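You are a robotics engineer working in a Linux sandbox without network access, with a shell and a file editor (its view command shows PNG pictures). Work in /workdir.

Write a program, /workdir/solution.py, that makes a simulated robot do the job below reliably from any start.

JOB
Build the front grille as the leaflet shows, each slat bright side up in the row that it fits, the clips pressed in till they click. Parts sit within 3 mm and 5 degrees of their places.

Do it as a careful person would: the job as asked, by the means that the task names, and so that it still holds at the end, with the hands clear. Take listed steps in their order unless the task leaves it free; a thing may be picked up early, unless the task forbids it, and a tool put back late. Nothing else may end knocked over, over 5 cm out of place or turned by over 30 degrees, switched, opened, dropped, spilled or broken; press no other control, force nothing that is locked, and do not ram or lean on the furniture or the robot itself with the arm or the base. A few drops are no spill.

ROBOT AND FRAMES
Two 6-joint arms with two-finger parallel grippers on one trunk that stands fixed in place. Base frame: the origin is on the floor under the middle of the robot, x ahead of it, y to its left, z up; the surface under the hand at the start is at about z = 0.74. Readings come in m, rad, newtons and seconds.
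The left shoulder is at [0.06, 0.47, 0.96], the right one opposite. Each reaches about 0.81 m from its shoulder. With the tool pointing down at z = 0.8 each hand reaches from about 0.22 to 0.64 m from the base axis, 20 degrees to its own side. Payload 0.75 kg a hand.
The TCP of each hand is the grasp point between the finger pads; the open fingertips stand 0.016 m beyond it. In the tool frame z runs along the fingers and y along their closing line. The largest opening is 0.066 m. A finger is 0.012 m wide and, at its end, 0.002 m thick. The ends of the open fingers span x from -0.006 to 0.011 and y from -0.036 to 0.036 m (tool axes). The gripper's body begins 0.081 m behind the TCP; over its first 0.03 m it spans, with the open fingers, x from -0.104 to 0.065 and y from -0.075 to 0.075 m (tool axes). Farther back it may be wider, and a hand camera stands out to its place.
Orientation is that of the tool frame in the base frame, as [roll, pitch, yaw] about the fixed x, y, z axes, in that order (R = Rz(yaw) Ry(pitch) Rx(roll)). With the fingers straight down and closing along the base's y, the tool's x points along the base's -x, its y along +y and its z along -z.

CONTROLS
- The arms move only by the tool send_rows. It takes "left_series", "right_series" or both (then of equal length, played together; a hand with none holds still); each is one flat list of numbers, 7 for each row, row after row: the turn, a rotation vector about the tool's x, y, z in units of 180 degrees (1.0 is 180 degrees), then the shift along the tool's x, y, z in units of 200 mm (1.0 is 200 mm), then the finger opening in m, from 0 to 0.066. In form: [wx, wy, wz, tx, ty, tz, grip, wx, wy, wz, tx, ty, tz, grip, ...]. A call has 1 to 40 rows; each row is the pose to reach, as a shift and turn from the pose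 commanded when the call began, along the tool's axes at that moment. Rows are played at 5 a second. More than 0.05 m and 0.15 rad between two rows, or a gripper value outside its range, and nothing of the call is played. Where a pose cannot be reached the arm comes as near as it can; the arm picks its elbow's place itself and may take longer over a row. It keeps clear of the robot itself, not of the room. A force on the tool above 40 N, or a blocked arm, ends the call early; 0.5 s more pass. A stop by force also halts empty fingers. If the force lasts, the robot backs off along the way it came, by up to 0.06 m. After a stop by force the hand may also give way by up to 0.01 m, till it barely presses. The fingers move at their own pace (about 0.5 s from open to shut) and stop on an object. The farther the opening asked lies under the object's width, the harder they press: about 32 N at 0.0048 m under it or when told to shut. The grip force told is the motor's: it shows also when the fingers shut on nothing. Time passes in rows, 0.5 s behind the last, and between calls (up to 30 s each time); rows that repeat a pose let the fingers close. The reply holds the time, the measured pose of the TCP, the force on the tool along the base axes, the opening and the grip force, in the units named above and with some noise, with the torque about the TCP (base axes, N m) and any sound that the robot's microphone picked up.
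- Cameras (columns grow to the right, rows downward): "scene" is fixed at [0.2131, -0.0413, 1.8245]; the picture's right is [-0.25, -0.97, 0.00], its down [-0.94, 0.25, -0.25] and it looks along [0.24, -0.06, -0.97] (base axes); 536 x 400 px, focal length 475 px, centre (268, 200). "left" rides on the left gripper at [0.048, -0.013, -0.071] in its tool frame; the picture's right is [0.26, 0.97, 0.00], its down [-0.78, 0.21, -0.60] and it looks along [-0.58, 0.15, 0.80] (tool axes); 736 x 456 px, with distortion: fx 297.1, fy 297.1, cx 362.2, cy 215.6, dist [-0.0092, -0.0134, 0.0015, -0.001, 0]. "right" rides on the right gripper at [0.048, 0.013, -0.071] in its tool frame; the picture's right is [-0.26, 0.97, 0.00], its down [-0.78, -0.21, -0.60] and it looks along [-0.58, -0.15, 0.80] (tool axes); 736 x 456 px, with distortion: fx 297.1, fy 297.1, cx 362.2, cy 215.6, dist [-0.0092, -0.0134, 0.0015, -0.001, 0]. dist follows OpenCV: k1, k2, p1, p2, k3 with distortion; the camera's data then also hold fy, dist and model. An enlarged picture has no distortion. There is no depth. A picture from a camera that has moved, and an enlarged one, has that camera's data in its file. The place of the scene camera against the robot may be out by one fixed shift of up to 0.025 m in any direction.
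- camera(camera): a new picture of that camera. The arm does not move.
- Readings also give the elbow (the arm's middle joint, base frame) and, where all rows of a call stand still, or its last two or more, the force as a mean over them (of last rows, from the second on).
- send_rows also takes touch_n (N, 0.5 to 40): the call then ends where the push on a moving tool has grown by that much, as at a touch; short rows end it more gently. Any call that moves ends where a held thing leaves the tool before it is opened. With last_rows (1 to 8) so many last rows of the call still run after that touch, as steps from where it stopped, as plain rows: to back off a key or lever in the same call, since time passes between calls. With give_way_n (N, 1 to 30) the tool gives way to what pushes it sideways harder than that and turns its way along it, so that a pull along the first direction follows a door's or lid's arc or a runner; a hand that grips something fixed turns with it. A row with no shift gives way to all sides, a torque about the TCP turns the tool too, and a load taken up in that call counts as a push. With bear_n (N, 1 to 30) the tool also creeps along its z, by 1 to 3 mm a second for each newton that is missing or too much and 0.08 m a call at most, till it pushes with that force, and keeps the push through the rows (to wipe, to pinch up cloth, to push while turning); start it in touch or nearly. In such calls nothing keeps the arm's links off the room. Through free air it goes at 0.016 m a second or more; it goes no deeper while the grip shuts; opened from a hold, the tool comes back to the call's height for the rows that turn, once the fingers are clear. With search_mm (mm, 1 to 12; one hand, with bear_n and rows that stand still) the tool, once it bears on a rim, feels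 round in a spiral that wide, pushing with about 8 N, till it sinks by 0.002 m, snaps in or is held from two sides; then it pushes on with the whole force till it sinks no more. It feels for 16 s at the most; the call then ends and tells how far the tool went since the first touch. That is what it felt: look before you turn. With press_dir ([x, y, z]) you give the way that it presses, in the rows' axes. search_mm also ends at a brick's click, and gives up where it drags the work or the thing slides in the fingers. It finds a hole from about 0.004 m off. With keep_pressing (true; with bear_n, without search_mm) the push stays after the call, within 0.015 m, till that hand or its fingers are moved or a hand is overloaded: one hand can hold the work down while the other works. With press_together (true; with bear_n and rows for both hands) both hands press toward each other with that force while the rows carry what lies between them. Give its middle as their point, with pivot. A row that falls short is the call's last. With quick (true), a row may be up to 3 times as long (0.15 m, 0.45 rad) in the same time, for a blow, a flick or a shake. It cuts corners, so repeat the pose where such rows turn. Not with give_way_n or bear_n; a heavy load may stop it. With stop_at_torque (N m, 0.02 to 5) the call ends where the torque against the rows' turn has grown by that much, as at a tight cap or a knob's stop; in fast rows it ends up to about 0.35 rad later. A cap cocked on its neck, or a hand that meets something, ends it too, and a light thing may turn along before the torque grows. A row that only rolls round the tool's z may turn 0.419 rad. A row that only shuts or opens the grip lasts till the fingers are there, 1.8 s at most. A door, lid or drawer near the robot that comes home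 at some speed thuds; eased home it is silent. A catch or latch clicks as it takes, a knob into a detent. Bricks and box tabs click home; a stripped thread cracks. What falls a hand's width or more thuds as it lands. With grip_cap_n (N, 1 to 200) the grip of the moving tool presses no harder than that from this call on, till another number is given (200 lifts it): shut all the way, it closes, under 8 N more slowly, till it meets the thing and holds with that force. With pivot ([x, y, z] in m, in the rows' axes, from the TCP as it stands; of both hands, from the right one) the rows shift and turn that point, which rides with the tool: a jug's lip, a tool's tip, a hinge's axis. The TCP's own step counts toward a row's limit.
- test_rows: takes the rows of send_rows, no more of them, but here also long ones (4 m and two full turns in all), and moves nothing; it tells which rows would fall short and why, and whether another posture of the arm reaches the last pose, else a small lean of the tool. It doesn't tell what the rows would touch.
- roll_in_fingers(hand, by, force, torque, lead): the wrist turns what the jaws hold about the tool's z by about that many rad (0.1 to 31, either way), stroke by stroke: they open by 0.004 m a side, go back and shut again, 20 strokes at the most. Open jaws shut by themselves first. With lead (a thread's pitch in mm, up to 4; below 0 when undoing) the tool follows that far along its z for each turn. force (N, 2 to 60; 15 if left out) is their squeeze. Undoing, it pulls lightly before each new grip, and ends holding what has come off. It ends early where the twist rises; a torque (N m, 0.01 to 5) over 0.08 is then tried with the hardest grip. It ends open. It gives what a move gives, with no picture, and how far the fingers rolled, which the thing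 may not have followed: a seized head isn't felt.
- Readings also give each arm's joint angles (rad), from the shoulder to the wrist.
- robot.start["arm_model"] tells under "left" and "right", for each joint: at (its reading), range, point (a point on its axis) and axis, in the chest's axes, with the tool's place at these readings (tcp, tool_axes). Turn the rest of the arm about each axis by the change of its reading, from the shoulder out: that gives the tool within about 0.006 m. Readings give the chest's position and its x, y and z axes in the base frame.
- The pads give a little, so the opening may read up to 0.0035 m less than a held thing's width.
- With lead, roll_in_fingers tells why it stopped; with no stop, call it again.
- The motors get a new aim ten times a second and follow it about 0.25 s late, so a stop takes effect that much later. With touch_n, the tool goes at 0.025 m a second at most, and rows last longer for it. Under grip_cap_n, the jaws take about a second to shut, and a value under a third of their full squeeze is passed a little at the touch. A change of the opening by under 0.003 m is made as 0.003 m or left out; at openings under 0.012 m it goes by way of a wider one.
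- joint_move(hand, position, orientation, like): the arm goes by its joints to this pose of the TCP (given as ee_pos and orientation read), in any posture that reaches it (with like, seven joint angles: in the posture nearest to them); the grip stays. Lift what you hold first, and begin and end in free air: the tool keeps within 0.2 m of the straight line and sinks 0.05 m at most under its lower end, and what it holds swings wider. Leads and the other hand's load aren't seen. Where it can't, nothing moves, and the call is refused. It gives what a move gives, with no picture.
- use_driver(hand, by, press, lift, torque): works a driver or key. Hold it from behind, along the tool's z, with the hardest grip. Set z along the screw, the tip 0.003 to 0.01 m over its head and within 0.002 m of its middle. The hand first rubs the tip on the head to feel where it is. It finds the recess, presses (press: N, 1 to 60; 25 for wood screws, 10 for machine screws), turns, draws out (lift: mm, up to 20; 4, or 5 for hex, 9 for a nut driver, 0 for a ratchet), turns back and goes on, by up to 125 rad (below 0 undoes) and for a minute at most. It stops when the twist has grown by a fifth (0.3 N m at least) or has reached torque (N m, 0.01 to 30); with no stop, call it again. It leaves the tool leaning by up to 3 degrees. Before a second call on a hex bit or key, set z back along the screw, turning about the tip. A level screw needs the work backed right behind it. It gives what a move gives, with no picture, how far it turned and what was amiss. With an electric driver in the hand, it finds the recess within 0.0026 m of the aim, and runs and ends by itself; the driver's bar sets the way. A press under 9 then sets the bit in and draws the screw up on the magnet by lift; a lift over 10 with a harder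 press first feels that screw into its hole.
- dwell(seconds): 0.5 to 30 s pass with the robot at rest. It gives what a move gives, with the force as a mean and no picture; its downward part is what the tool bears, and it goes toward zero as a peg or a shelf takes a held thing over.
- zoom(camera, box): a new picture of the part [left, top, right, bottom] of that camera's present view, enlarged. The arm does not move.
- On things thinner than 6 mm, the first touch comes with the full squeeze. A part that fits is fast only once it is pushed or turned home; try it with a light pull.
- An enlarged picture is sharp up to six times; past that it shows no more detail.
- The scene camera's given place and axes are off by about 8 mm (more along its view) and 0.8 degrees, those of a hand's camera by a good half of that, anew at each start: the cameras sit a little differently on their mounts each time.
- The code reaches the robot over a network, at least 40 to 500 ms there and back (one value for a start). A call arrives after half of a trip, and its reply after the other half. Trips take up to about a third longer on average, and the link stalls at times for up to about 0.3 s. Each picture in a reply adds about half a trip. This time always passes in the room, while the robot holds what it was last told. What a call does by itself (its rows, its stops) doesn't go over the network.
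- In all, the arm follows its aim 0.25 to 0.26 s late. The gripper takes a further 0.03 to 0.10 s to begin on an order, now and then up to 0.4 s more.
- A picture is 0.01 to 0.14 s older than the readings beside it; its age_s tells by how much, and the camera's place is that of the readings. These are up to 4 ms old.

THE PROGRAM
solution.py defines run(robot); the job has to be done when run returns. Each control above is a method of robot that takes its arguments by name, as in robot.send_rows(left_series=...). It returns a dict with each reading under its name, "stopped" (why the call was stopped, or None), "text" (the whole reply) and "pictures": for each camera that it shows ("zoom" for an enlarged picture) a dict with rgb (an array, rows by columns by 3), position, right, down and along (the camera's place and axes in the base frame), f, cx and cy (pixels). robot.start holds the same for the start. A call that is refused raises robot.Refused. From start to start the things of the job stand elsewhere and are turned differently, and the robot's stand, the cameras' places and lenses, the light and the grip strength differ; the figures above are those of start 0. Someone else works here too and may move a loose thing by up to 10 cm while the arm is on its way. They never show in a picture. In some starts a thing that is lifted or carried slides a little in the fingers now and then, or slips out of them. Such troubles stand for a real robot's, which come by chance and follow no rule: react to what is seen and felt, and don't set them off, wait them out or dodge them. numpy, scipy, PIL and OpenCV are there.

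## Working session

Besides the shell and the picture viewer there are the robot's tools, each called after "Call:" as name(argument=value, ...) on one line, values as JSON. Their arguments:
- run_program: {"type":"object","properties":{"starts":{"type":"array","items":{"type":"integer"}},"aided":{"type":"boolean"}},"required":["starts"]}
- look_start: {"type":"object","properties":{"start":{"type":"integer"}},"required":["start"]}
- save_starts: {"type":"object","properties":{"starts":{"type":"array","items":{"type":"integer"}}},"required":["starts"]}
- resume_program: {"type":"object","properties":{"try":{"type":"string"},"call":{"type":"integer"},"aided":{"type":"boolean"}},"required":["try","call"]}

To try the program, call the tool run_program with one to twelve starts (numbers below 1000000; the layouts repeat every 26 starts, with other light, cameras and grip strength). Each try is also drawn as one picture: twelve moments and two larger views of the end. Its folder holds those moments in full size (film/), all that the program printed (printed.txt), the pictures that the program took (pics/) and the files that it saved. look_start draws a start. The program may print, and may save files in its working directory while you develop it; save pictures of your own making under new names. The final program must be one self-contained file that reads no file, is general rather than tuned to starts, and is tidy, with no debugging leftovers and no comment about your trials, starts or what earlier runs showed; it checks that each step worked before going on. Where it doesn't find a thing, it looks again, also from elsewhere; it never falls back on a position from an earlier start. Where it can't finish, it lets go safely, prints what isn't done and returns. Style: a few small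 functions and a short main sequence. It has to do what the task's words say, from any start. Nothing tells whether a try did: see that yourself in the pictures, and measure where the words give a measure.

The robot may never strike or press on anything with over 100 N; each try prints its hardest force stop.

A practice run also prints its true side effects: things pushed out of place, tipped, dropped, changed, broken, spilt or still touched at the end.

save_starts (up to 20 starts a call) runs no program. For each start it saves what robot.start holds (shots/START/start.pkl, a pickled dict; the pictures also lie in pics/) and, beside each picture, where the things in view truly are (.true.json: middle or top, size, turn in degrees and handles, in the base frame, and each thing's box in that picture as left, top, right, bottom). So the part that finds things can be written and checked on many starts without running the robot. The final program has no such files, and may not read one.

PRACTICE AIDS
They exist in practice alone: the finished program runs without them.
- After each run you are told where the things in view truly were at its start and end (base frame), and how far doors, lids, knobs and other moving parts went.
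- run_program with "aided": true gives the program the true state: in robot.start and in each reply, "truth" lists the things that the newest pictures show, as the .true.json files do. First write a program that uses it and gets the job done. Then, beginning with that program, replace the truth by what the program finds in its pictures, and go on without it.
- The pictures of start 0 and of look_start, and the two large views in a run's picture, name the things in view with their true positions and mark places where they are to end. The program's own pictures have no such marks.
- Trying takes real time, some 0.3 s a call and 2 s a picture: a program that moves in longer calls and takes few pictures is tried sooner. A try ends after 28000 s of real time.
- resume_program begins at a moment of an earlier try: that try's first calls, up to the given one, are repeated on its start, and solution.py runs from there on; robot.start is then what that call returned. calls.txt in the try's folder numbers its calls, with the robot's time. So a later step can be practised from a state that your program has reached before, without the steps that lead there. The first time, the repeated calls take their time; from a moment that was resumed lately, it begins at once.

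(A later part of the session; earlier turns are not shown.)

Call:
run_program(starts=[0,1,2,3,4,5,6,7,8,9,10,11], aided=true)

```text
start 0: the program ran to its end; ended at 9 s after 8 calls; force stops 0; side effects: none; picture: runs/015_start0/film.png
truly, at the start (base frame, m): grille frame middle [0.389, -0.15, 0.755], turned 94.0 degrees; shortest grille slat middle [0.495, 0.14, 0.76], turned 6.0 degrees; short grille slat middle [0.482, 0.259, 0.76], turned 6.0 degrees; medium grille slat middle [0.5, 0.1, 0.76], turned 6.0 degrees; long grille slat middle [0.491, 0.18, 0.76], turned 6.0 degrees; longest grille slat middle [0.486, 0.22, 0.76], turned 6.0 degrees; grille surround middle [0.455, -0.505, 0.747], turned -176.0 degrees; push clip middle [0.567, 0.02, 0.747], turned -119.0 degrees; push clip middle [0.57, -0.123, 0.766], turned -90.0 degrees; push clip middle [0.57, -0.195, 0.752], turned 171.0 degrees; push clip middle [0.646, -0.171, 0.747], turned -7.0 degrees; slat rest middle [0.491, 0.18, 0.746], turned 6.0 degrees; clip stand middle [0.57, -0.15, 0.757], turned -90.0 degrees
truly, at the end (base frame, m): grille frame middle [0.389, -0.15, 0.755], turned 94.0 degrees; shortest grille slat middle [0.495, 0.14, 0.76], turned 6.0 degrees; short grille slat middle [0.482, 0.259, 0.76], turned 6.0 degrees; medium grille slat middle [0.5, 0.1, 0.76], turned 6.0 degrees; long grille slat middle [0.491, 0.18, 0.76], turned 6.0 degrees; longest grille slat middle [0.486, 0.22, 0.76], turned 6.0 degrees; grille surround middle [0.455, -0.505, 0.747], turned -176.0 degrees; push clip middle [0.567, 0.02, 0.747], turned -119.0 degrees; push clip middle [0.57, -0.123, 0.766], turned -90.0 degrees; push clip middle [0.57, -0.195, 0.752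], turned 171.0 degrees; push clip middle [0.646, -0.171, 0.747], turned -7.0 degrees

start 1: the program ran to its end; ended at 7 s after 8 calls; force stops 0; side effects: none; picture: runs/015_start1/film.png
truly, at the start (base frame, m): grille frame middle [0.411, -0.13, 0.755], turned -92.0 degrees; shortest grille slat middle [0.44, 0.135, 0.76], turned 0.0 degrees; short grille slat middle [0.456, 0.309, 0.748], turned -174.0 degrees; medium grille slat middle [0.44, 0.095, 0.76], turned 0.0 degrees; long grille slat middle [0.44, 0.175, 0.76], turned 0.0 degrees; longest grille slat middle [0.44, 0.215, 0.76], turned 0.0 degrees; grille surround middle [0.466, -0.547, 0.747], turned -94.0 degrees; push clip middle [0.565, 0.005, 0.766], turned -89.0 degrees; push clip middle [0.569, -0.068, 0.752], turned 176.0 degrees; push clip middle [0.566, -0.105, 0.766], turned -89.0 degrees; push clip middle [0.637, -0.249, 0.747], turned 51.0 degrees; slat rest middle [0.44, 0.175, 0.746], turned 0.0 degrees; clip stand middle [0.566, -0.077, 0.757], turned -89.0 degrees
truly, at the end (base frame, m): grille frame middle [0.411, -0.13, 0.755], turned -92.0 degrees; shortest grille slat middle [0.44, 0.135, 0.76], turned 0.0 degrees; short grille slat middle [0.456, 0.309, 0.748], turned -174.0 degrees; medium grille slat middle [0.44, 0.095, 0.76], turned 0.0 degrees; long grille slat middle [0.44, 0.175, 0.76], turned 0.0 degrees; longest grille slat middle [0.44, 0.215, 0.76], turned 0.0 degrees; grille surround middle [0.466, -0.547, 0.747], turned -94.0 degrees; push clip middle [0.565, 0.005, 0.766], turned -89.0 degrees; push clip middle [0.569, -0.068, 0.752], turned 176.0 degrees; push clip middle [0.566, -0.105, 0.766], turned -89.0 degrees;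 push clip middle [0.637, -0.249, 0.747], turned 51.0 degrees

start 2: the program ran to its end; ended at 8 s after 8 calls; force stops 0; side effects: none; picture: runs/015_start2/film.png
truly, at the start (base frame, m): grille frame middle [0.398, -0.108, 0.755], turned -90.0 degrees; shortest grille slat middle [0.514, 0.183, 0.76], turned -1.0 degrees; short grille slat middle [0.464, 0.359, 0.748], turned -174.0 degrees; medium grille slat middle [0.484, 0.13, 0.76], turned -1.0 degrees; long grille slat middle [0.486, 0.21, 0.76], turned -1.0 degrees; longest grille slat middle [0.487, 0.25, 0.76], turned -1.0 degrees; grille surround middle [0.439, -0.549, 0.747], turned 125.0 degrees; push clip middle [0.575, 0.108, 0.747], turned -71.0 degrees; push clip middle [0.548, 0.0, 0.766], turned -89.0 degrees; push clip middle [0.549, -0.055, 0.766], turned -89.0 degrees; push clip middle [0.549, -0.11, 0.766], turned -89.0 degrees; slat rest middle [0.486, 0.21, 0.746], turned -1.0 degrees; clip stand middle [0.548, -0.027, 0.757], turned -89.0 degrees
truly, at the end (base frame, m): grille frame middle [0.398, -0.108, 0.755], turned -90.0 degrees; shortest grille slat middle [0.514, 0.183, 0.76], turned -1.0 degrees; short grille slat middle [0.464, 0.359, 0.748], turned -174.0 degrees; medium grille slat middle [0.484, 0.13, 0.76], turned -1.0 degrees; long grille slat middle [0.486, 0.21, 0.76], turned -1.0 degrees; longest grille slat middle [0.487, 0.25, 0.76], turned -1.0 degrees; grille surround middle [0.439, -0.549, 0.747], turned 125.0 degrees; push clip middle [0.575, 0.108, 0.747], turned -71.0 degrees; push clip middle [0.548, 0.0, 0.766], turned -89.0 degrees; push clip middle [0.549, -0.055, 0.766], turned -89.0 degrees; push clip middle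 [0.549, -0.11, 0.766], turned -89.0 degrees

start 3: the program ran to its end; ended at 8 s after 8 calls; force stops 0; side effects: none; picture: runs/015_start3/film.png
truly, at the start (base frame, m): grille frame middle [0.438, -0.104, 0.755], turned -99.0 degrees; shortest grille slat middle [0.49, 0.185, 0.76], turned 0.0 degrees; short grille slat middle [0.489, 0.404, 0.748], turned 26.0 degrees; medium grille slat middle [0.49, 0.145, 0.76], turned 0.0 degrees; long grille slat middle [0.49, 0.225, 0.76], turned 0.0 degrees; longest grille slat middle [0.49, 0.265, 0.76], turned 0.0 degrees; grille surround middle [0.575, -0.546, 0.747], turned -11.0 degrees; push clip middle [0.64, 0.028, 0.747], turned -10.0 degrees; slat rest middle [0.49, 0.225, 0.746], turned 0.0 degrees
truly, at the end (base frame, m): grille frame middle [0.438, -0.104, 0.755], turned -99.0 degrees; shortest grille slat middle [0.49, 0.185, 0.76], turned 0.0 degrees; short grille slat middle [0.489, 0.404, 0.748], turned 26.0 degrees; medium grille slat middle [0.49, 0.145, 0.76], turned 0.0 degrees; long grille slat middle [0.49, 0.225, 0.76], turned 0.0 degrees; longest grille slat middle [0.49, 0.265, 0.76], turned 0.0 degrees; grille surround middle [0.575, -0.546, 0.747], turned -11.0 degrees; push clip middle [0.64, 0.028, 0.747], turned -10.0 degrees; push clip middle [0.617, -0.162, 0.766], turned -82.0 degrees; push clip middle [0.598, -0.204, 0.75], turned -129.0 degrees; push clip middle [0.616, -0.273, 0.752], turned 54.0 degrees

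start 4: the program ran to its end; ended at 7 s after 8 calls; force stops 0; side effects: none; picture: runs/015_start4/film.png
truly, at the start (base frame, m): grille frame middle [0.392, -0.135, 0.755], turned -89.0 degrees; shortest grille slat middle [0.443, 0.145, 0.76], turned -4.0 degrees; short grille slat middle [0.527, 0.285, 0.748], turned 160.0 degrees; medium grille slat middle [0.44, 0.105, 0.76], turned -4.0 degrees; long grille slat middle [0.446, 0.185, 0.76], turned -4.0 degrees; longest grille slat middle [0.449, 0.225, 0.76], turned -4.0 degrees; grille surround middle [0.517, -0.565, 0.747], turned -147.0 degrees; push clip middle [0.622, 0.029, 0.747], turned 145.0 degrees; push clip middle [0.583, -0.112, 0.752], turned 171.0 degrees; push clip middle [0.569, -0.145, 0.766], turned -108.0 degrees; push clip middle [0.591, -0.262, 0.747], turned 133.0 degrees; clip stand middle [0.577, -0.119, 0.757], turned -108.0 degrees; slat rest middle [0.446, 0.185, 0.746], turned -4.0 degrees; leaflet middle [0.783, -0.084, 0.873], turned -100.0 degrees
truly, at the end (base frame, m): grille frame middle [0.392, -0.135, 0.755], turned -89.0 degrees; shortest grille slat middle [0.443, 0.145, 0.76], turned -4.0 degrees; short grille slat middle [0.527, 0.285, 0.748], turned 160.0 degrees; medium grille slat middle [0.44, 0.105, 0.76], turned -4.0 degrees; long grille slat middle [0.446, 0.185, 0.76], turned -4.0 degrees; longest grille slat middle [0.449, 0.225, 0.76], turned -4.0 degrees; grille surround middle [0.517, -0.565, 0.747], turned -147.0 degrees; push clip middle [0.622, 0.029, 0.747], turned 145.0 degrees; push clip middle [0.583, -0.112, 0.752], turned 171.0 degrees; push clip middle [0.569, -0.145, 0.766], turned -108.0 degrees; push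 clip middle [0.591, -0.262, 0.747], turned 133.0 degrees

start 5: the program ran to its end; ended at 8 s after 8 calls; force stops 0; side effects: none; picture: runs/015_start5/film.png
truly, at the start (base frame, m): grille frame middle [0.425, -0.113, 0.755], turned -94.0 degrees; shortest grille slat middle [0.416, 0.201, 0.76], turned -9.0 degrees; short grille slat middle [0.434, 0.32, 0.76], turned -9.0 degrees; medium grille slat middle [0.41, 0.161, 0.76], turned -9.0 degrees; long grille slat middle [0.422, 0.241, 0.76], turned -9.0 degrees; longest grille slat middle [0.428, 0.28, 0.76], turned -9.0 degrees; grille surround middle [0.499, -0.449, 0.747], turned 180.0 degrees; push clip middle [0.614, -0.02, 0.766], turned -90.0 degrees; push clip middle [0.614, -0.075, 0.766], turned -90.0 degrees; push clip middle [0.615, -0.13, 0.766], turned -90.0 degrees; push clip middle [0.579, -0.262, 0.747], turned 1.0 degrees; slat rest middle [0.422, 0.241, 0.746], turned -9.0 degrees; clip stand middle [0.614, -0.103, 0.757], turned -90.0 degrees
truly, at the end (base frame, m): grille frame middle [0.425, -0.113, 0.755], turned -94.0 degrees; shortest grille slat middle [0.416, 0.201, 0.76], turned -9.0 degrees; short grille slat middle [0.434, 0.32, 0.76], turned -9.0 degrees; medium grille slat middle [0.41, 0.161, 0.76], turned -9.0 degrees; long grille slat middle [0.422, 0.241, 0.76], turned -9.0 degrees; longest grille slat middle [0.428, 0.28, 0.76], turned -9.0 degrees; grille surround middle [0.499, -0.449, 0.747], turned 180.0 degrees; push clip middle [0.614, -0.02, 0.766], turned -90.0 degrees; push clip middle [0.614, -0.075, 0.766], turned -90.0 degrees; push clip middle [0.615, -0.13, 0.766], turned -90.0 degrees; push clip middle [0.579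, -0.262, 0.747], turned 1.0 degrees

start 6: the program ran to its end; ended at 8 s after 8 calls; force stops 0; side effects: none; picture: runs/015_start6/film.png
truly, at the start (base frame, m): grille frame middle [0.446, -0.086, 0.755], turned -85.0 degrees; shortest grille slat middle [0.414, 0.229, 0.76], turned -4.0 degrees; short grille slat middle [0.422, 0.349, 0.76], turned -4.0 degrees; medium grille slat middle [0.411, 0.189, 0.76], turned -4.0 degrees; long grille slat middle [0.417, 0.269, 0.76], turned -4.0 degrees; longest grille slat middle [0.42, 0.309, 0.76], turned -4.0 degrees; grille surround middle [0.485, -0.438, 0.747], turned 178.0 degrees; push clip middle [0.604, 0.002, 0.749], turned -23.0 degrees; push clip middle [0.585, -0.238, 0.747], turned 178.0 degrees; push clip middle [0.623, -0.264, 0.747], turned 164.0 degrees; slat rest middle [0.417, 0.269, 0.746], turned -4.0 degrees; clip stand middle [0.62, -0.1, 0.757], turned -90.0 degrees
truly, at the end (base frame, m): grille frame middle [0.446, -0.086, 0.755], turned -85.0 degrees; shortest grille slat middle [0.414, 0.229, 0.76], turned -4.0 degrees; short grille slat middle [0.422, 0.349, 0.76], turned -4.0 degrees; medium grille slat middle [0.411, 0.189, 0.76], turned -4.0 degrees; long grille slat middle [0.417, 0.269, 0.76], turned -4.0 degrees; longest grille slat middle [0.42, 0.309, 0.76], turned -4.0 degrees; grille surround middle [0.485, -0.438, 0.747], turned 178.0 degrees; push clip middle [0.604, 0.002, 0.749], turned -23.0 degrees; push clip middle [0.62, -0.073, 0.766], turned -90.0 degrees

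start 7: the program ran to its end; ended at 8 s after 8 calls; force stops 0; side effects: none; picture: runs/015_start7/film.png
truly, at the start (base frame, m): grille frame middle [0.445, -0.113, 0.755], turned -91.0 degrees; shortest grille slat middle [0.491, 0.236, 0.76], turned 11.0 degrees; short grille slat middle [0.449, 0.445, 0.755], turned -31.0 degrees; medium grille slat middle [0.499, 0.197, 0.76], turned 11.0 degrees; long grille slat middle [0.483, 0.275, 0.76], turned 11.0 degrees; longest grille slat middle [0.475, 0.315, 0.76], turned 11.0 degrees; grille surround middle [0.593, -0.46, 0.747], turned -170.0 degrees; push clip middle [0.618, 0.06, 0.747], turned -29.0 degrees; push clip middle [0.631, -0.098, 0.766], turned -75.0 degrees; push clip middle [0.645, -0.152, 0.766], turned -75.0 degrees; push clip middle [0.659, -0.205, 0.766], turned -75.0 degrees; slat rest middle [0.483, 0.275, 0.746], turned 11.0 degrees; clip stand middle [0.638, -0.125, 0.757], turned -75.0 degrees
truly, at the end (base frame, m): grille frame middle [0.445, -0.113, 0.755], turned -91.0 degrees; shortest grille slat middle [0.491, 0.236, 0.76], turned 11.0 degrees; short grille slat middle [0.449, 0.445, 0.755], turned -31.0 degrees; medium grille slat middle [0.499, 0.197, 0.76], turned 11.0 degrees; long grille slat middle [0.483, 0.275, 0.76], turned 11.0 degrees; longest grille slat middle [0.475, 0.315, 0.76], turned 11.0 degrees; grille surround middle [0.593, -0.46, 0.747], turned -170.0 degrees; push clip middle [0.618, 0.06, 0.747], turned -29.0 degrees; push clip middle [0.631, -0.098, 0.766], turned -75.0 degrees; push clip middle [0.645, -0.152, 0.766], turned -75.0 degrees; push clip middle [0.659, -0.205, 0.766], turned -75.0 degrees

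start 8: the program ran to its end; ended at 6 s after 8 calls; force stops 0; side effects: none; picture: runs/015_start8/film.png
truly, at the start (base frame, m): grille frame middle [0.417, -0.087, 0.755], turned -84.0 degrees; shortest grille slat middle [0.522, 0.175, 0.76], turned 178.0 degrees; short grille slat middle [0.47, 0.396, 0.748], turned -27.0 degrees; medium grille slat middle [0.441, 0.151, 0.76], turned -1.0 degrees; long grille slat middle [0.442, 0.231, 0.76], turned -1.0 degrees; longest grille slat middle [0.442, 0.271, 0.76], turned -1.0 degrees; grille surround middle [0.648, -0.423, 0.747], turned 0.0 degrees; push clip middle [0.576, 0.012, 0.747], turned -93.0 degrees; push clip middle [0.636, -0.114, 0.752], turned -70.0 degrees; push clip middle [0.637, -0.136, 0.752], turned -18.0 degrees; push clip middle [0.625, -0.21, 0.752], turned 63.0 degrees; slat rest middle [0.442, 0.231, 0.746], turned -1.0 degrees; clip stand middle [0.644, -0.122, 0.757], turned -92.0 degrees
truly, at the end (base frame, m): grille frame middle [0.417, -0.087, 0.755], turned -84.0 degrees; shortest grille slat middle [0.522, 0.175, 0.76], turned 178.0 degrees; short grille slat middle [0.47, 0.396, 0.748], turned -27.0 degrees; medium grille slat middle [0.441, 0.151, 0.76], turned -1.0 degrees; long grille slat middle [0.442, 0.231, 0.76], turned -1.0 degrees; longest grille slat middle [0.442, 0.271, 0.76], turned -1.0 degrees; grille surround middle [0.648, -0.423, 0.747], turned 0.0 degrees; push clip middle [0.576, 0.012, 0.747], turned -93.0 degrees; push clip middle [0.636, -0.114, 0.752], turned -70.0 degrees; push clip middle [0.637, -0.136, 0.752], turned -18.0 degrees; push clip middle [0.625, -0.21, 0.752], turned 63.0 degrees

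start 9: the program ran to its end; ended at 9 s after 8 calls; force stops 0; side effects: none; picture: runs/015_start9/film.png
truly, at the start (base frame, m): grille frame middle [0.367, 0.008, 0.755], turned -91.0 degrees; shortest grille slat middle [0.456, 0.327, 0.76], turned 9.0 degrees; short grille slat middle [0.436, 0.465, 0.756], turned -178.0 degrees; medium grille slat middle [0.463, 0.288, 0.76], turned 9.0 degrees; long grille slat middle [0.449, 0.367, 0.76], turned 9.0 degrees; longest grille slat middle [0.443, 0.406, 0.76], turned 9.0 degrees; grille surround middle [0.463, -0.355, 0.747], turned 175.0 degrees; push clip middle [0.541, 0.1, 0.747], turned -32.0 degrees; push clip middle [0.552, -0.015, 0.766], turned -96.0 degrees; push clip middle [0.546, -0.069, 0.766], turned -96.0 degrees; push clip middle [0.541, -0.124, 0.766], turned -96.0 degrees; slat rest middle [0.449, 0.367, 0.746], turned 9.0 degrees; clip stand middle [0.549, -0.042, 0.757], turned -96.0 degrees
truly, at the end (base frame, m): grille frame middle [0.367, 0.008, 0.755], turned -91.0 degrees; shortest grille slat middle [0.456, 0.327, 0.76], turned 9.0 degrees; short grille slat middle [0.436, 0.465, 0.756], turned -178.0 degrees; medium grille slat middle [0.463, 0.288, 0.76], turned 9.0 degrees; long grille slat middle [0.449, 0.367, 0.76], turned 9.0 degrees; longest grille slat middle [0.443, 0.406, 0.76], turned 9.0 degrees; grille surround middle [0.463, -0.355, 0.747], turned 175.0 degrees; push clip middle [0.541, 0.1, 0.747], turned -32.0 degrees; push clip middle [0.552, -0.015, 0.766], turned -96.0 degrees; push clip middle [0.546, -0.069, 0.766], turned -96.0 degrees; push clip middle [0.541, -0.124, 0.766], turned -96.0 degrees

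start 10: the program ran to its end; ended at 6 s after 8 calls; force stops 0; side effects: none; picture: runs/015_start10/film.png
truly, at the start (base frame, m): grille frame middle [0.385, 0.045, 0.755], turned -81.0 degrees; shortest grille slat middle [0.477, 0.347, 0.76], turned -6.0 degrees; short grille slat middle [0.43, 0.524, 0.748], turned 2.0 degrees; medium grille slat middle [0.473, 0.308, 0.76], turned -6.0 degrees; long grille slat middle [0.481, 0.387, 0.76], turned -6.0 degrees; longest grille slat middle [0.485, 0.427, 0.76], turned -6.0 degrees; grille surround middle [0.476, -0.414, 0.747], turned 11.0 degrees; push clip middle [0.599, 0.155, 0.747], turned 83.0 degrees; push clip middle [0.603, 0.054, 0.752], turned -178.0 degrees; push clip middle [0.613, -0.018, 0.766], turned -86.0 degrees; push clip middle [0.617, -0.073, 0.766], turned -86.0 degrees; slat rest middle [0.481, 0.387, 0.746], turned -6.0 degrees; clip stand middle [0.611, 0.009, 0.757], turned -86.0 degrees
truly, at the end (base frame, m): grille frame middle [0.385, 0.045, 0.755], turned -81.0 degrees; shortest grille slat middle [0.477, 0.347, 0.76], turned -6.0 degrees; short grille slat middle [0.43, 0.524, 0.748], turned 2.0 degrees; medium grille slat middle [0.473, 0.308, 0.76], turned -6.0 degrees; long grille slat middle [0.481, 0.387, 0.76], turned -6.0 degrees; longest grille slat middle [0.485, 0.427, 0.76], turned -6.0 degrees; grille surround middle [0.476, -0.414, 0.747], turned 11.0 degrees; push clip middle [0.599, 0.155, 0.747], turned 83.0 degrees; push clip middle [0.603, 0.054, 0.752], turned -178.0 degrees; push clip middle [0.613, -0.018, 0.766], turned -86.0 degrees; push clip middle [0.617, -0.073, 0.766], turned -86.0 degrees

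start 11: the program ran to its end; ended at 6 s after 8 calls; force stops 0; side effects: none; picture: runs/015_start11/film.png
truly, at the start (base frame, m): grille frame middle [0.405, -0.167, 0.755], turned -95.0 degrees; shortest grille slat middle [0.448, 0.176, 0.76], turned -15.0 degrees; short grille slat middle [0.48, 0.292, 0.76], turned -15.0 degrees; medium grille slat middle [0.438, 0.137, 0.76], turned -15.0 degrees; long grille slat middle [0.459, 0.214, 0.76], turned -15.0 degrees; longest grille slat middle [0.469, 0.253, 0.76], turned -15.0 degrees; grille surround middle [0.554, -0.559, 0.747], turned 6.0 degrees; push clip middle [0.569, -0.054, 0.747], turned -52.0 degrees; push clip middle [0.604, -0.229, 0.766], turned -77.0 degrees; push clip middle [0.631, -0.259, 0.752], turned 130.0 degrees; slat rest middle [0.459, 0.214, 0.746], turned -15.0 degrees; clip stand middle [0.598, -0.203, 0.757], turned -77.0 degrees
truly, at the end (base frame, m): grille frame middle [0.405, -0.167, 0.755], turned -95.0 degrees; shortest grille slat middle [0.448, 0.176, 0.76], turned -15.0 degrees; short grille slat middle [0.48, 0.292, 0.76], turned -15.0 degrees; medium grille slat middle [0.438, 0.137, 0.76], turned -15.0 degrees; long grille slat middle [0.459, 0.214, 0.76], turned -15.0 degrees; longest grille slat middle [0.469, 0.253, 0.76], turned -15.0 degrees; grille surround middle [0.554, -0.559, 0.747], turned 6.0 degrees; push clip middle [0.569, -0.054, 0.747], turned -52.0 degrees; push clip middle [0.605, -0.174, 0.752], turned 130.0 degrees; push clip middle [0.604, -0.229, 0.766], turned -77.0 degrees; push clip middle [0.631, -0.259, 0.752], turned 130.0 degrees
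```

```bash
cd /workdir; ls; ls src dev runs | head -80; wc src/*.py; cat src/a_geometry.py src/b_view.py
```

```text
dev
pics
runs
shots
solution.py
src
start0
tmp
dev:
base0.py
cal.pkl
cal2.pkl
cam0.py
e1.py
e2.py
fing0.py
kin0.py
kin1.py
kin2.py
lat0.py
lib.py
loc0.py
t1.py
t2.py
t3.py
u.py

runs:
003_start0
004_start0
005_start0
006_start0
007_start0
008_start0
008_start10
008_start15
008_start9
009_start1
009_start15
010_start1
010_start15
011_start1
011_start15
012_start1
013_start0
013_start17
013_start18
013_start7
014_start0
014_start17
014_start18
014_start7
015_start0
015_start1
015_start10
015_start11
015_start2
015_start3
015_start4
015_start5
015_start6
015_start7
015_start8
015_start9

src:
a_geometry.py
b_view.py
c_arm.py
d_calibrate.py
x_dev.py
x_scene.py
x_survey.py
   96   341  2609 src/a_geometry.py
  125   765  5966 src/b_view.py
  163  1036  7829 src/c_arm.py
  172   981  7998 src/d_calibrate.py
   19   106   961 src/x_dev.py
   11   125   795 src/x_scene.py
   34   314  2520 src/x_survey.py
  620  3668 28678 total
"""Builds the front grille: five slats, the surround and four push clips.

The arms calibrate themselves on the frame's honeycomb. Parts are found with the scene
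camera, measured with the hand cameras, and looked at again after every step.
Poses are 4x4 matrices; lengths are in metres.
"""
import itertools

import cv2
import numpy as np
from numpy.linalg import inv, norm
from scipy.optimize import least_squares
from scipy.spatial import cKDTree
from scipy.spatial.transform import Rotation

TABLE = 0.74
X, Y, Z = np.eye(3)


class Trouble(Exception):
    """A step did not go as planned."""


# ---------------------------------------------------------------- geometry

def pose(position=(0, 0, 0), turn=(0, 0, 0)):
    T = np.eye(4)
    T[:3, :3] = cv2.Rodrigues(np.array(turn, float))[0]
    T[:3, 3] = position
    return T


def turned(axis, degrees):
    return pose(turn=np.multiply(axis, np.radians(degrees)))


def turn_of(T):
    return cv2.Rodrigues(np.ascontiguousarray(T[:3, :3]))[0].ravel()


def apply(T, points):
    return np.asarray(points) @ T[:3, :3].T + T[:3, 3]


def stepped(T, step):
    """T shifted by step[:3] and turned about its own origin by step[3:], in world axes."""
    return pose(T[:3, 3] + step[:3], step[3:]) @ pose(-T[:3, 3]) @ T


def step_to(A, B):
    return np.r_[B[:3, 3] - A[:3, 3], turn_of(B @ inv(A))]


def raised(T, height):
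    return pose(height * Z) @ T


def unit(vector):
    return vector / norm(vector, axis=-1, keepdims=True)


def box(low, high, T=np.eye(4)):
    """An obstacle: the way into its own axes and its half sizes."""
    return inv(T @ pose(np.add(low, high) / 2)), np.subtract(high, low) / 2


def clearance(points, boxes):
    least = np.inf
    for inward, half in boxes:
        least = min(least, (np.abs(apply(inward, points)) - half).max(axis=1).min())
    return least


def prism(corners, low, high):
    return np.array([[x, y, z] for z in (low, high) for x, y in corners])


def rectangle(half_x, half_y):
    return np.array([[1, 1], [-1, 1], [-1, -1], [1, -1]]) * [half_x, half_y]


def circle(radius, count=16):
    angles = np.arange(count) * 2 * np.pi / count
    return radius * np.c_[np.cos(angles), np.sin(angles)]


def along(starts, ends, spacing):
    """Evenly spaced points on segments, and each point's direction."""
    points, ways = [], []
    for a, b in zip(starts, ends):
        count = max(1, round(norm(b - a) / spacing))
        points.append(a + np.outer((np.arange(count) + 0.5) / count, b - a))
        ways.append(np.tile(unit(b - a), (count, 1)))
    return np.vstack(points), np.vstack(ways)


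# ---------------------------------------------------------------- pictures

def camera_pose(picture):
    u, _, v = np.linalg.svd(np.c_[picture["right"], picture["down"], picture["along"]])
    T = pose(picture["position"])
    T[:3, :3] = u @ v
    return T


class View:
    """A picture with the corrected pose of its camera."""

    def __init__(self, picture, T):
        self.T, self.f = T, picture["f"]
        self.centre = np.array([picture["cx"], picture["cy"]]) - 0.5
        self.dist = picture.get("dist", np.zeros(5))
        self.rgb = cv2.GaussianBlur(picture["rgb"].astype(np.float32), (0, 0), 0.6)
        self.light = self.rgb.mean(axis=2)

    def project(self, points):
        x, y, z = np.moveaxis(apply(inv(self.T), points), -1, 0)
        z = np.maximum(z, 1e-6)
        x, y = x / z, y / z
        k1, k2, p1, p2, _ = self.dist
        r2 = np.minimum(x * x + y * y, 3)
        k = 1 + k1 * r2 + k2 * r2 * r2
        bent = [x * k + 2 * p1 * x * y + p2 * (r2 + 2 * x * x),
                y * k + 2 * p2 * x * y + p1 * (r2 + 2 * y * y)]
        return np.stack(bent, axis=-1) * self.f + self.centre

    def sample(self, image, pixels):
        """The image at a two-dimensional array of pixels; NaN outside the picture."""
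        pixels = np.clip(pixels, -9, 9999).astype(np.float32)
        return cv2.remap(image, pixels, None, cv2.INTER_LINEAR, borderValue=(np.nan,) * 3)

    def hide(self, T, solids, margin=5):
        """Blanks out what lies behind convex solids."""
        mask = np.zeros(self.light.shape, np.uint8)
        for corners in solids:
            points, _ = along(*silhouette(self, T, [corners]), 0.002)
            points = apply(T, points)
            pixels = self.project(points[apply(inv(self.T), points)[:, 2] > 0.004])
            if len(pixels):
                cv2.fillConvexPoly(mask, cv2.convexHull(np.int32(pixels)), 1)
        mask = cv2.dilate(mask, np.ones((2 * margin + 1,) * 2)) > 0
        self.rgb[mask] = self.light[mask] = np.nan


def grid(low, high, height, cell):
    xs, ys = np.meshgrid(np.arange(low[0], high[0], cell), np.arange(low[1], high[1], cell))
    return np.dstack([xs, ys, np.full(xs.shape, height)])


def silhouette(view, T, solids):
    """The outlines of convex solids as segments that have the outside on their left."""
    starts, ends = [], []
    for corners in solids:
        seen = apply(inv(view.T) @ T, corners)
        flat = (seen[:, :2] / np.maximum(seen[:, 2:], 0.005)).astype(np.float32)
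        hull = cv2.convexHull(flat, returnPoints=False).ravel()
        starts += list(corners[hull])
        ends += list(corners[np.roll(hull, -1)])
    return starts, ends


def find_edges(view, image, points, ways, reach):
    """Where the image rises most steeply outward, near each point of an outline."""
    pixels = view.project(points)
    ahead = unit(view.project(points + 1e-4 * ways) - pixels + 1e-9)
    outward = ahead[:, ::-1] * [1, -1]
    offsets = np.arange(-reach - 1, reach + 1.1, 0.5)
    lines = pixels[:, None] + offsets[:, None] * outward[:, None]
    profile = sum(view.sample(image, lines + k * ahead[:, None]) for k in (-1, 0, 1)) / 3
    rise = np.nan_to_num(profile[:, 4:] - profile[:, :-4])
    peak = np.clip(rise.argmax(axis=1), 1, rise.shape[1] - 2)
    before, best, after = (rise[np.arange(len(peak)), peak + k] for k in (-1, 0, 1))
    fine = np.clip(0.25 * (after - before) / np.maximum(2 * best - before - after, 1e-6), -0.5, 0.5)
    return pixels + (offsets[peak + 2] + fine)[:, None] * outward, outward, best


def fit_outline(T, views, outline, image_of, spread, reaches, spacing=0.004):
    """Refines the pose T until outline(view, T) lies on the edges in the pictures.

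    spread is the uncertainty of T in its own axes. Returns the pose and the share of the
    visible outline that is borne out.
    """
    step, spread = np.zeros(6), np.asarray(spread, float) + 1e-9
    images = [image_of(view) for view in views]

    def at(step):
        return T @ pose(step[:3] * spread[:3], step[3:] * spread[3:])

    def misses(step):
        return np.concatenate([((view.project(apply(at(step), points)) - found) * outward).sum(axis=1)
                               for view, points, found, outward in matches])

    for reach in reaches:
        matches, visible, now = [], 0, at(step)
        for view, image in zip(views, images):
            points, ways = along(*outline(view, now), spacing)
            seen = np.isfinite(view.sample(image, view.project(apply(now, points))[None])[0])
            found, outward, rise = find_edges(view, image, apply(now, points), ways @ now[:3, :3].T, reach)
            good = seen & (rise > max(4, 0.35 * np.percentile(rise, 90)))
            matches.append((view, points[good], found[good], outward[good]))
            visible += seen.sum()
        step = least_squares(lambda s: np.r_[misses(s), s], step, loss="cauchy",
                             f_scale=max(0.7, reach / 5)).x
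    return at(step), (np.abs(misses(step)) < 1.2).sum() / max(visible, 12)


def best_match(top, cell, corner, polygons, yaws=range(0, 360, 4), margin=0.012):
    """Where a flat shape stands out most from its surroundings in a map seen from above."""
    radius = int((max(norm(p, axis=1).max() for p in polygons) + margin) / cell) + 2
    best = -np.inf, None
    for yaw in yaws:
        T, shape = turned(Z, yaw), np.zeros((2 * radius + 1,) * 2, np.uint8)
        cv2.fillPoly(shape, [np.int32(16 * (p @ T[:2, :2].T / cell + radius)) for p in polygons], 1, shift=4)
        rim = cv2.dilate(shape, np.ones((2 * int(margin / cell) + 1,) * 2)) - shape
        score = cv2.filter2D(top, -1, shape / shape.sum() - rim / rim.sum(), borderType=cv2.BORDER_CONSTANT)
        row, column = np.unravel_index(score.argmax(), score.shape)
        if score[row, column] > best[0]:
            best = score[row, column], pose([corner[0] + column * cell, corner[1] + row * cell, TABLE]) @ T
    return best
```

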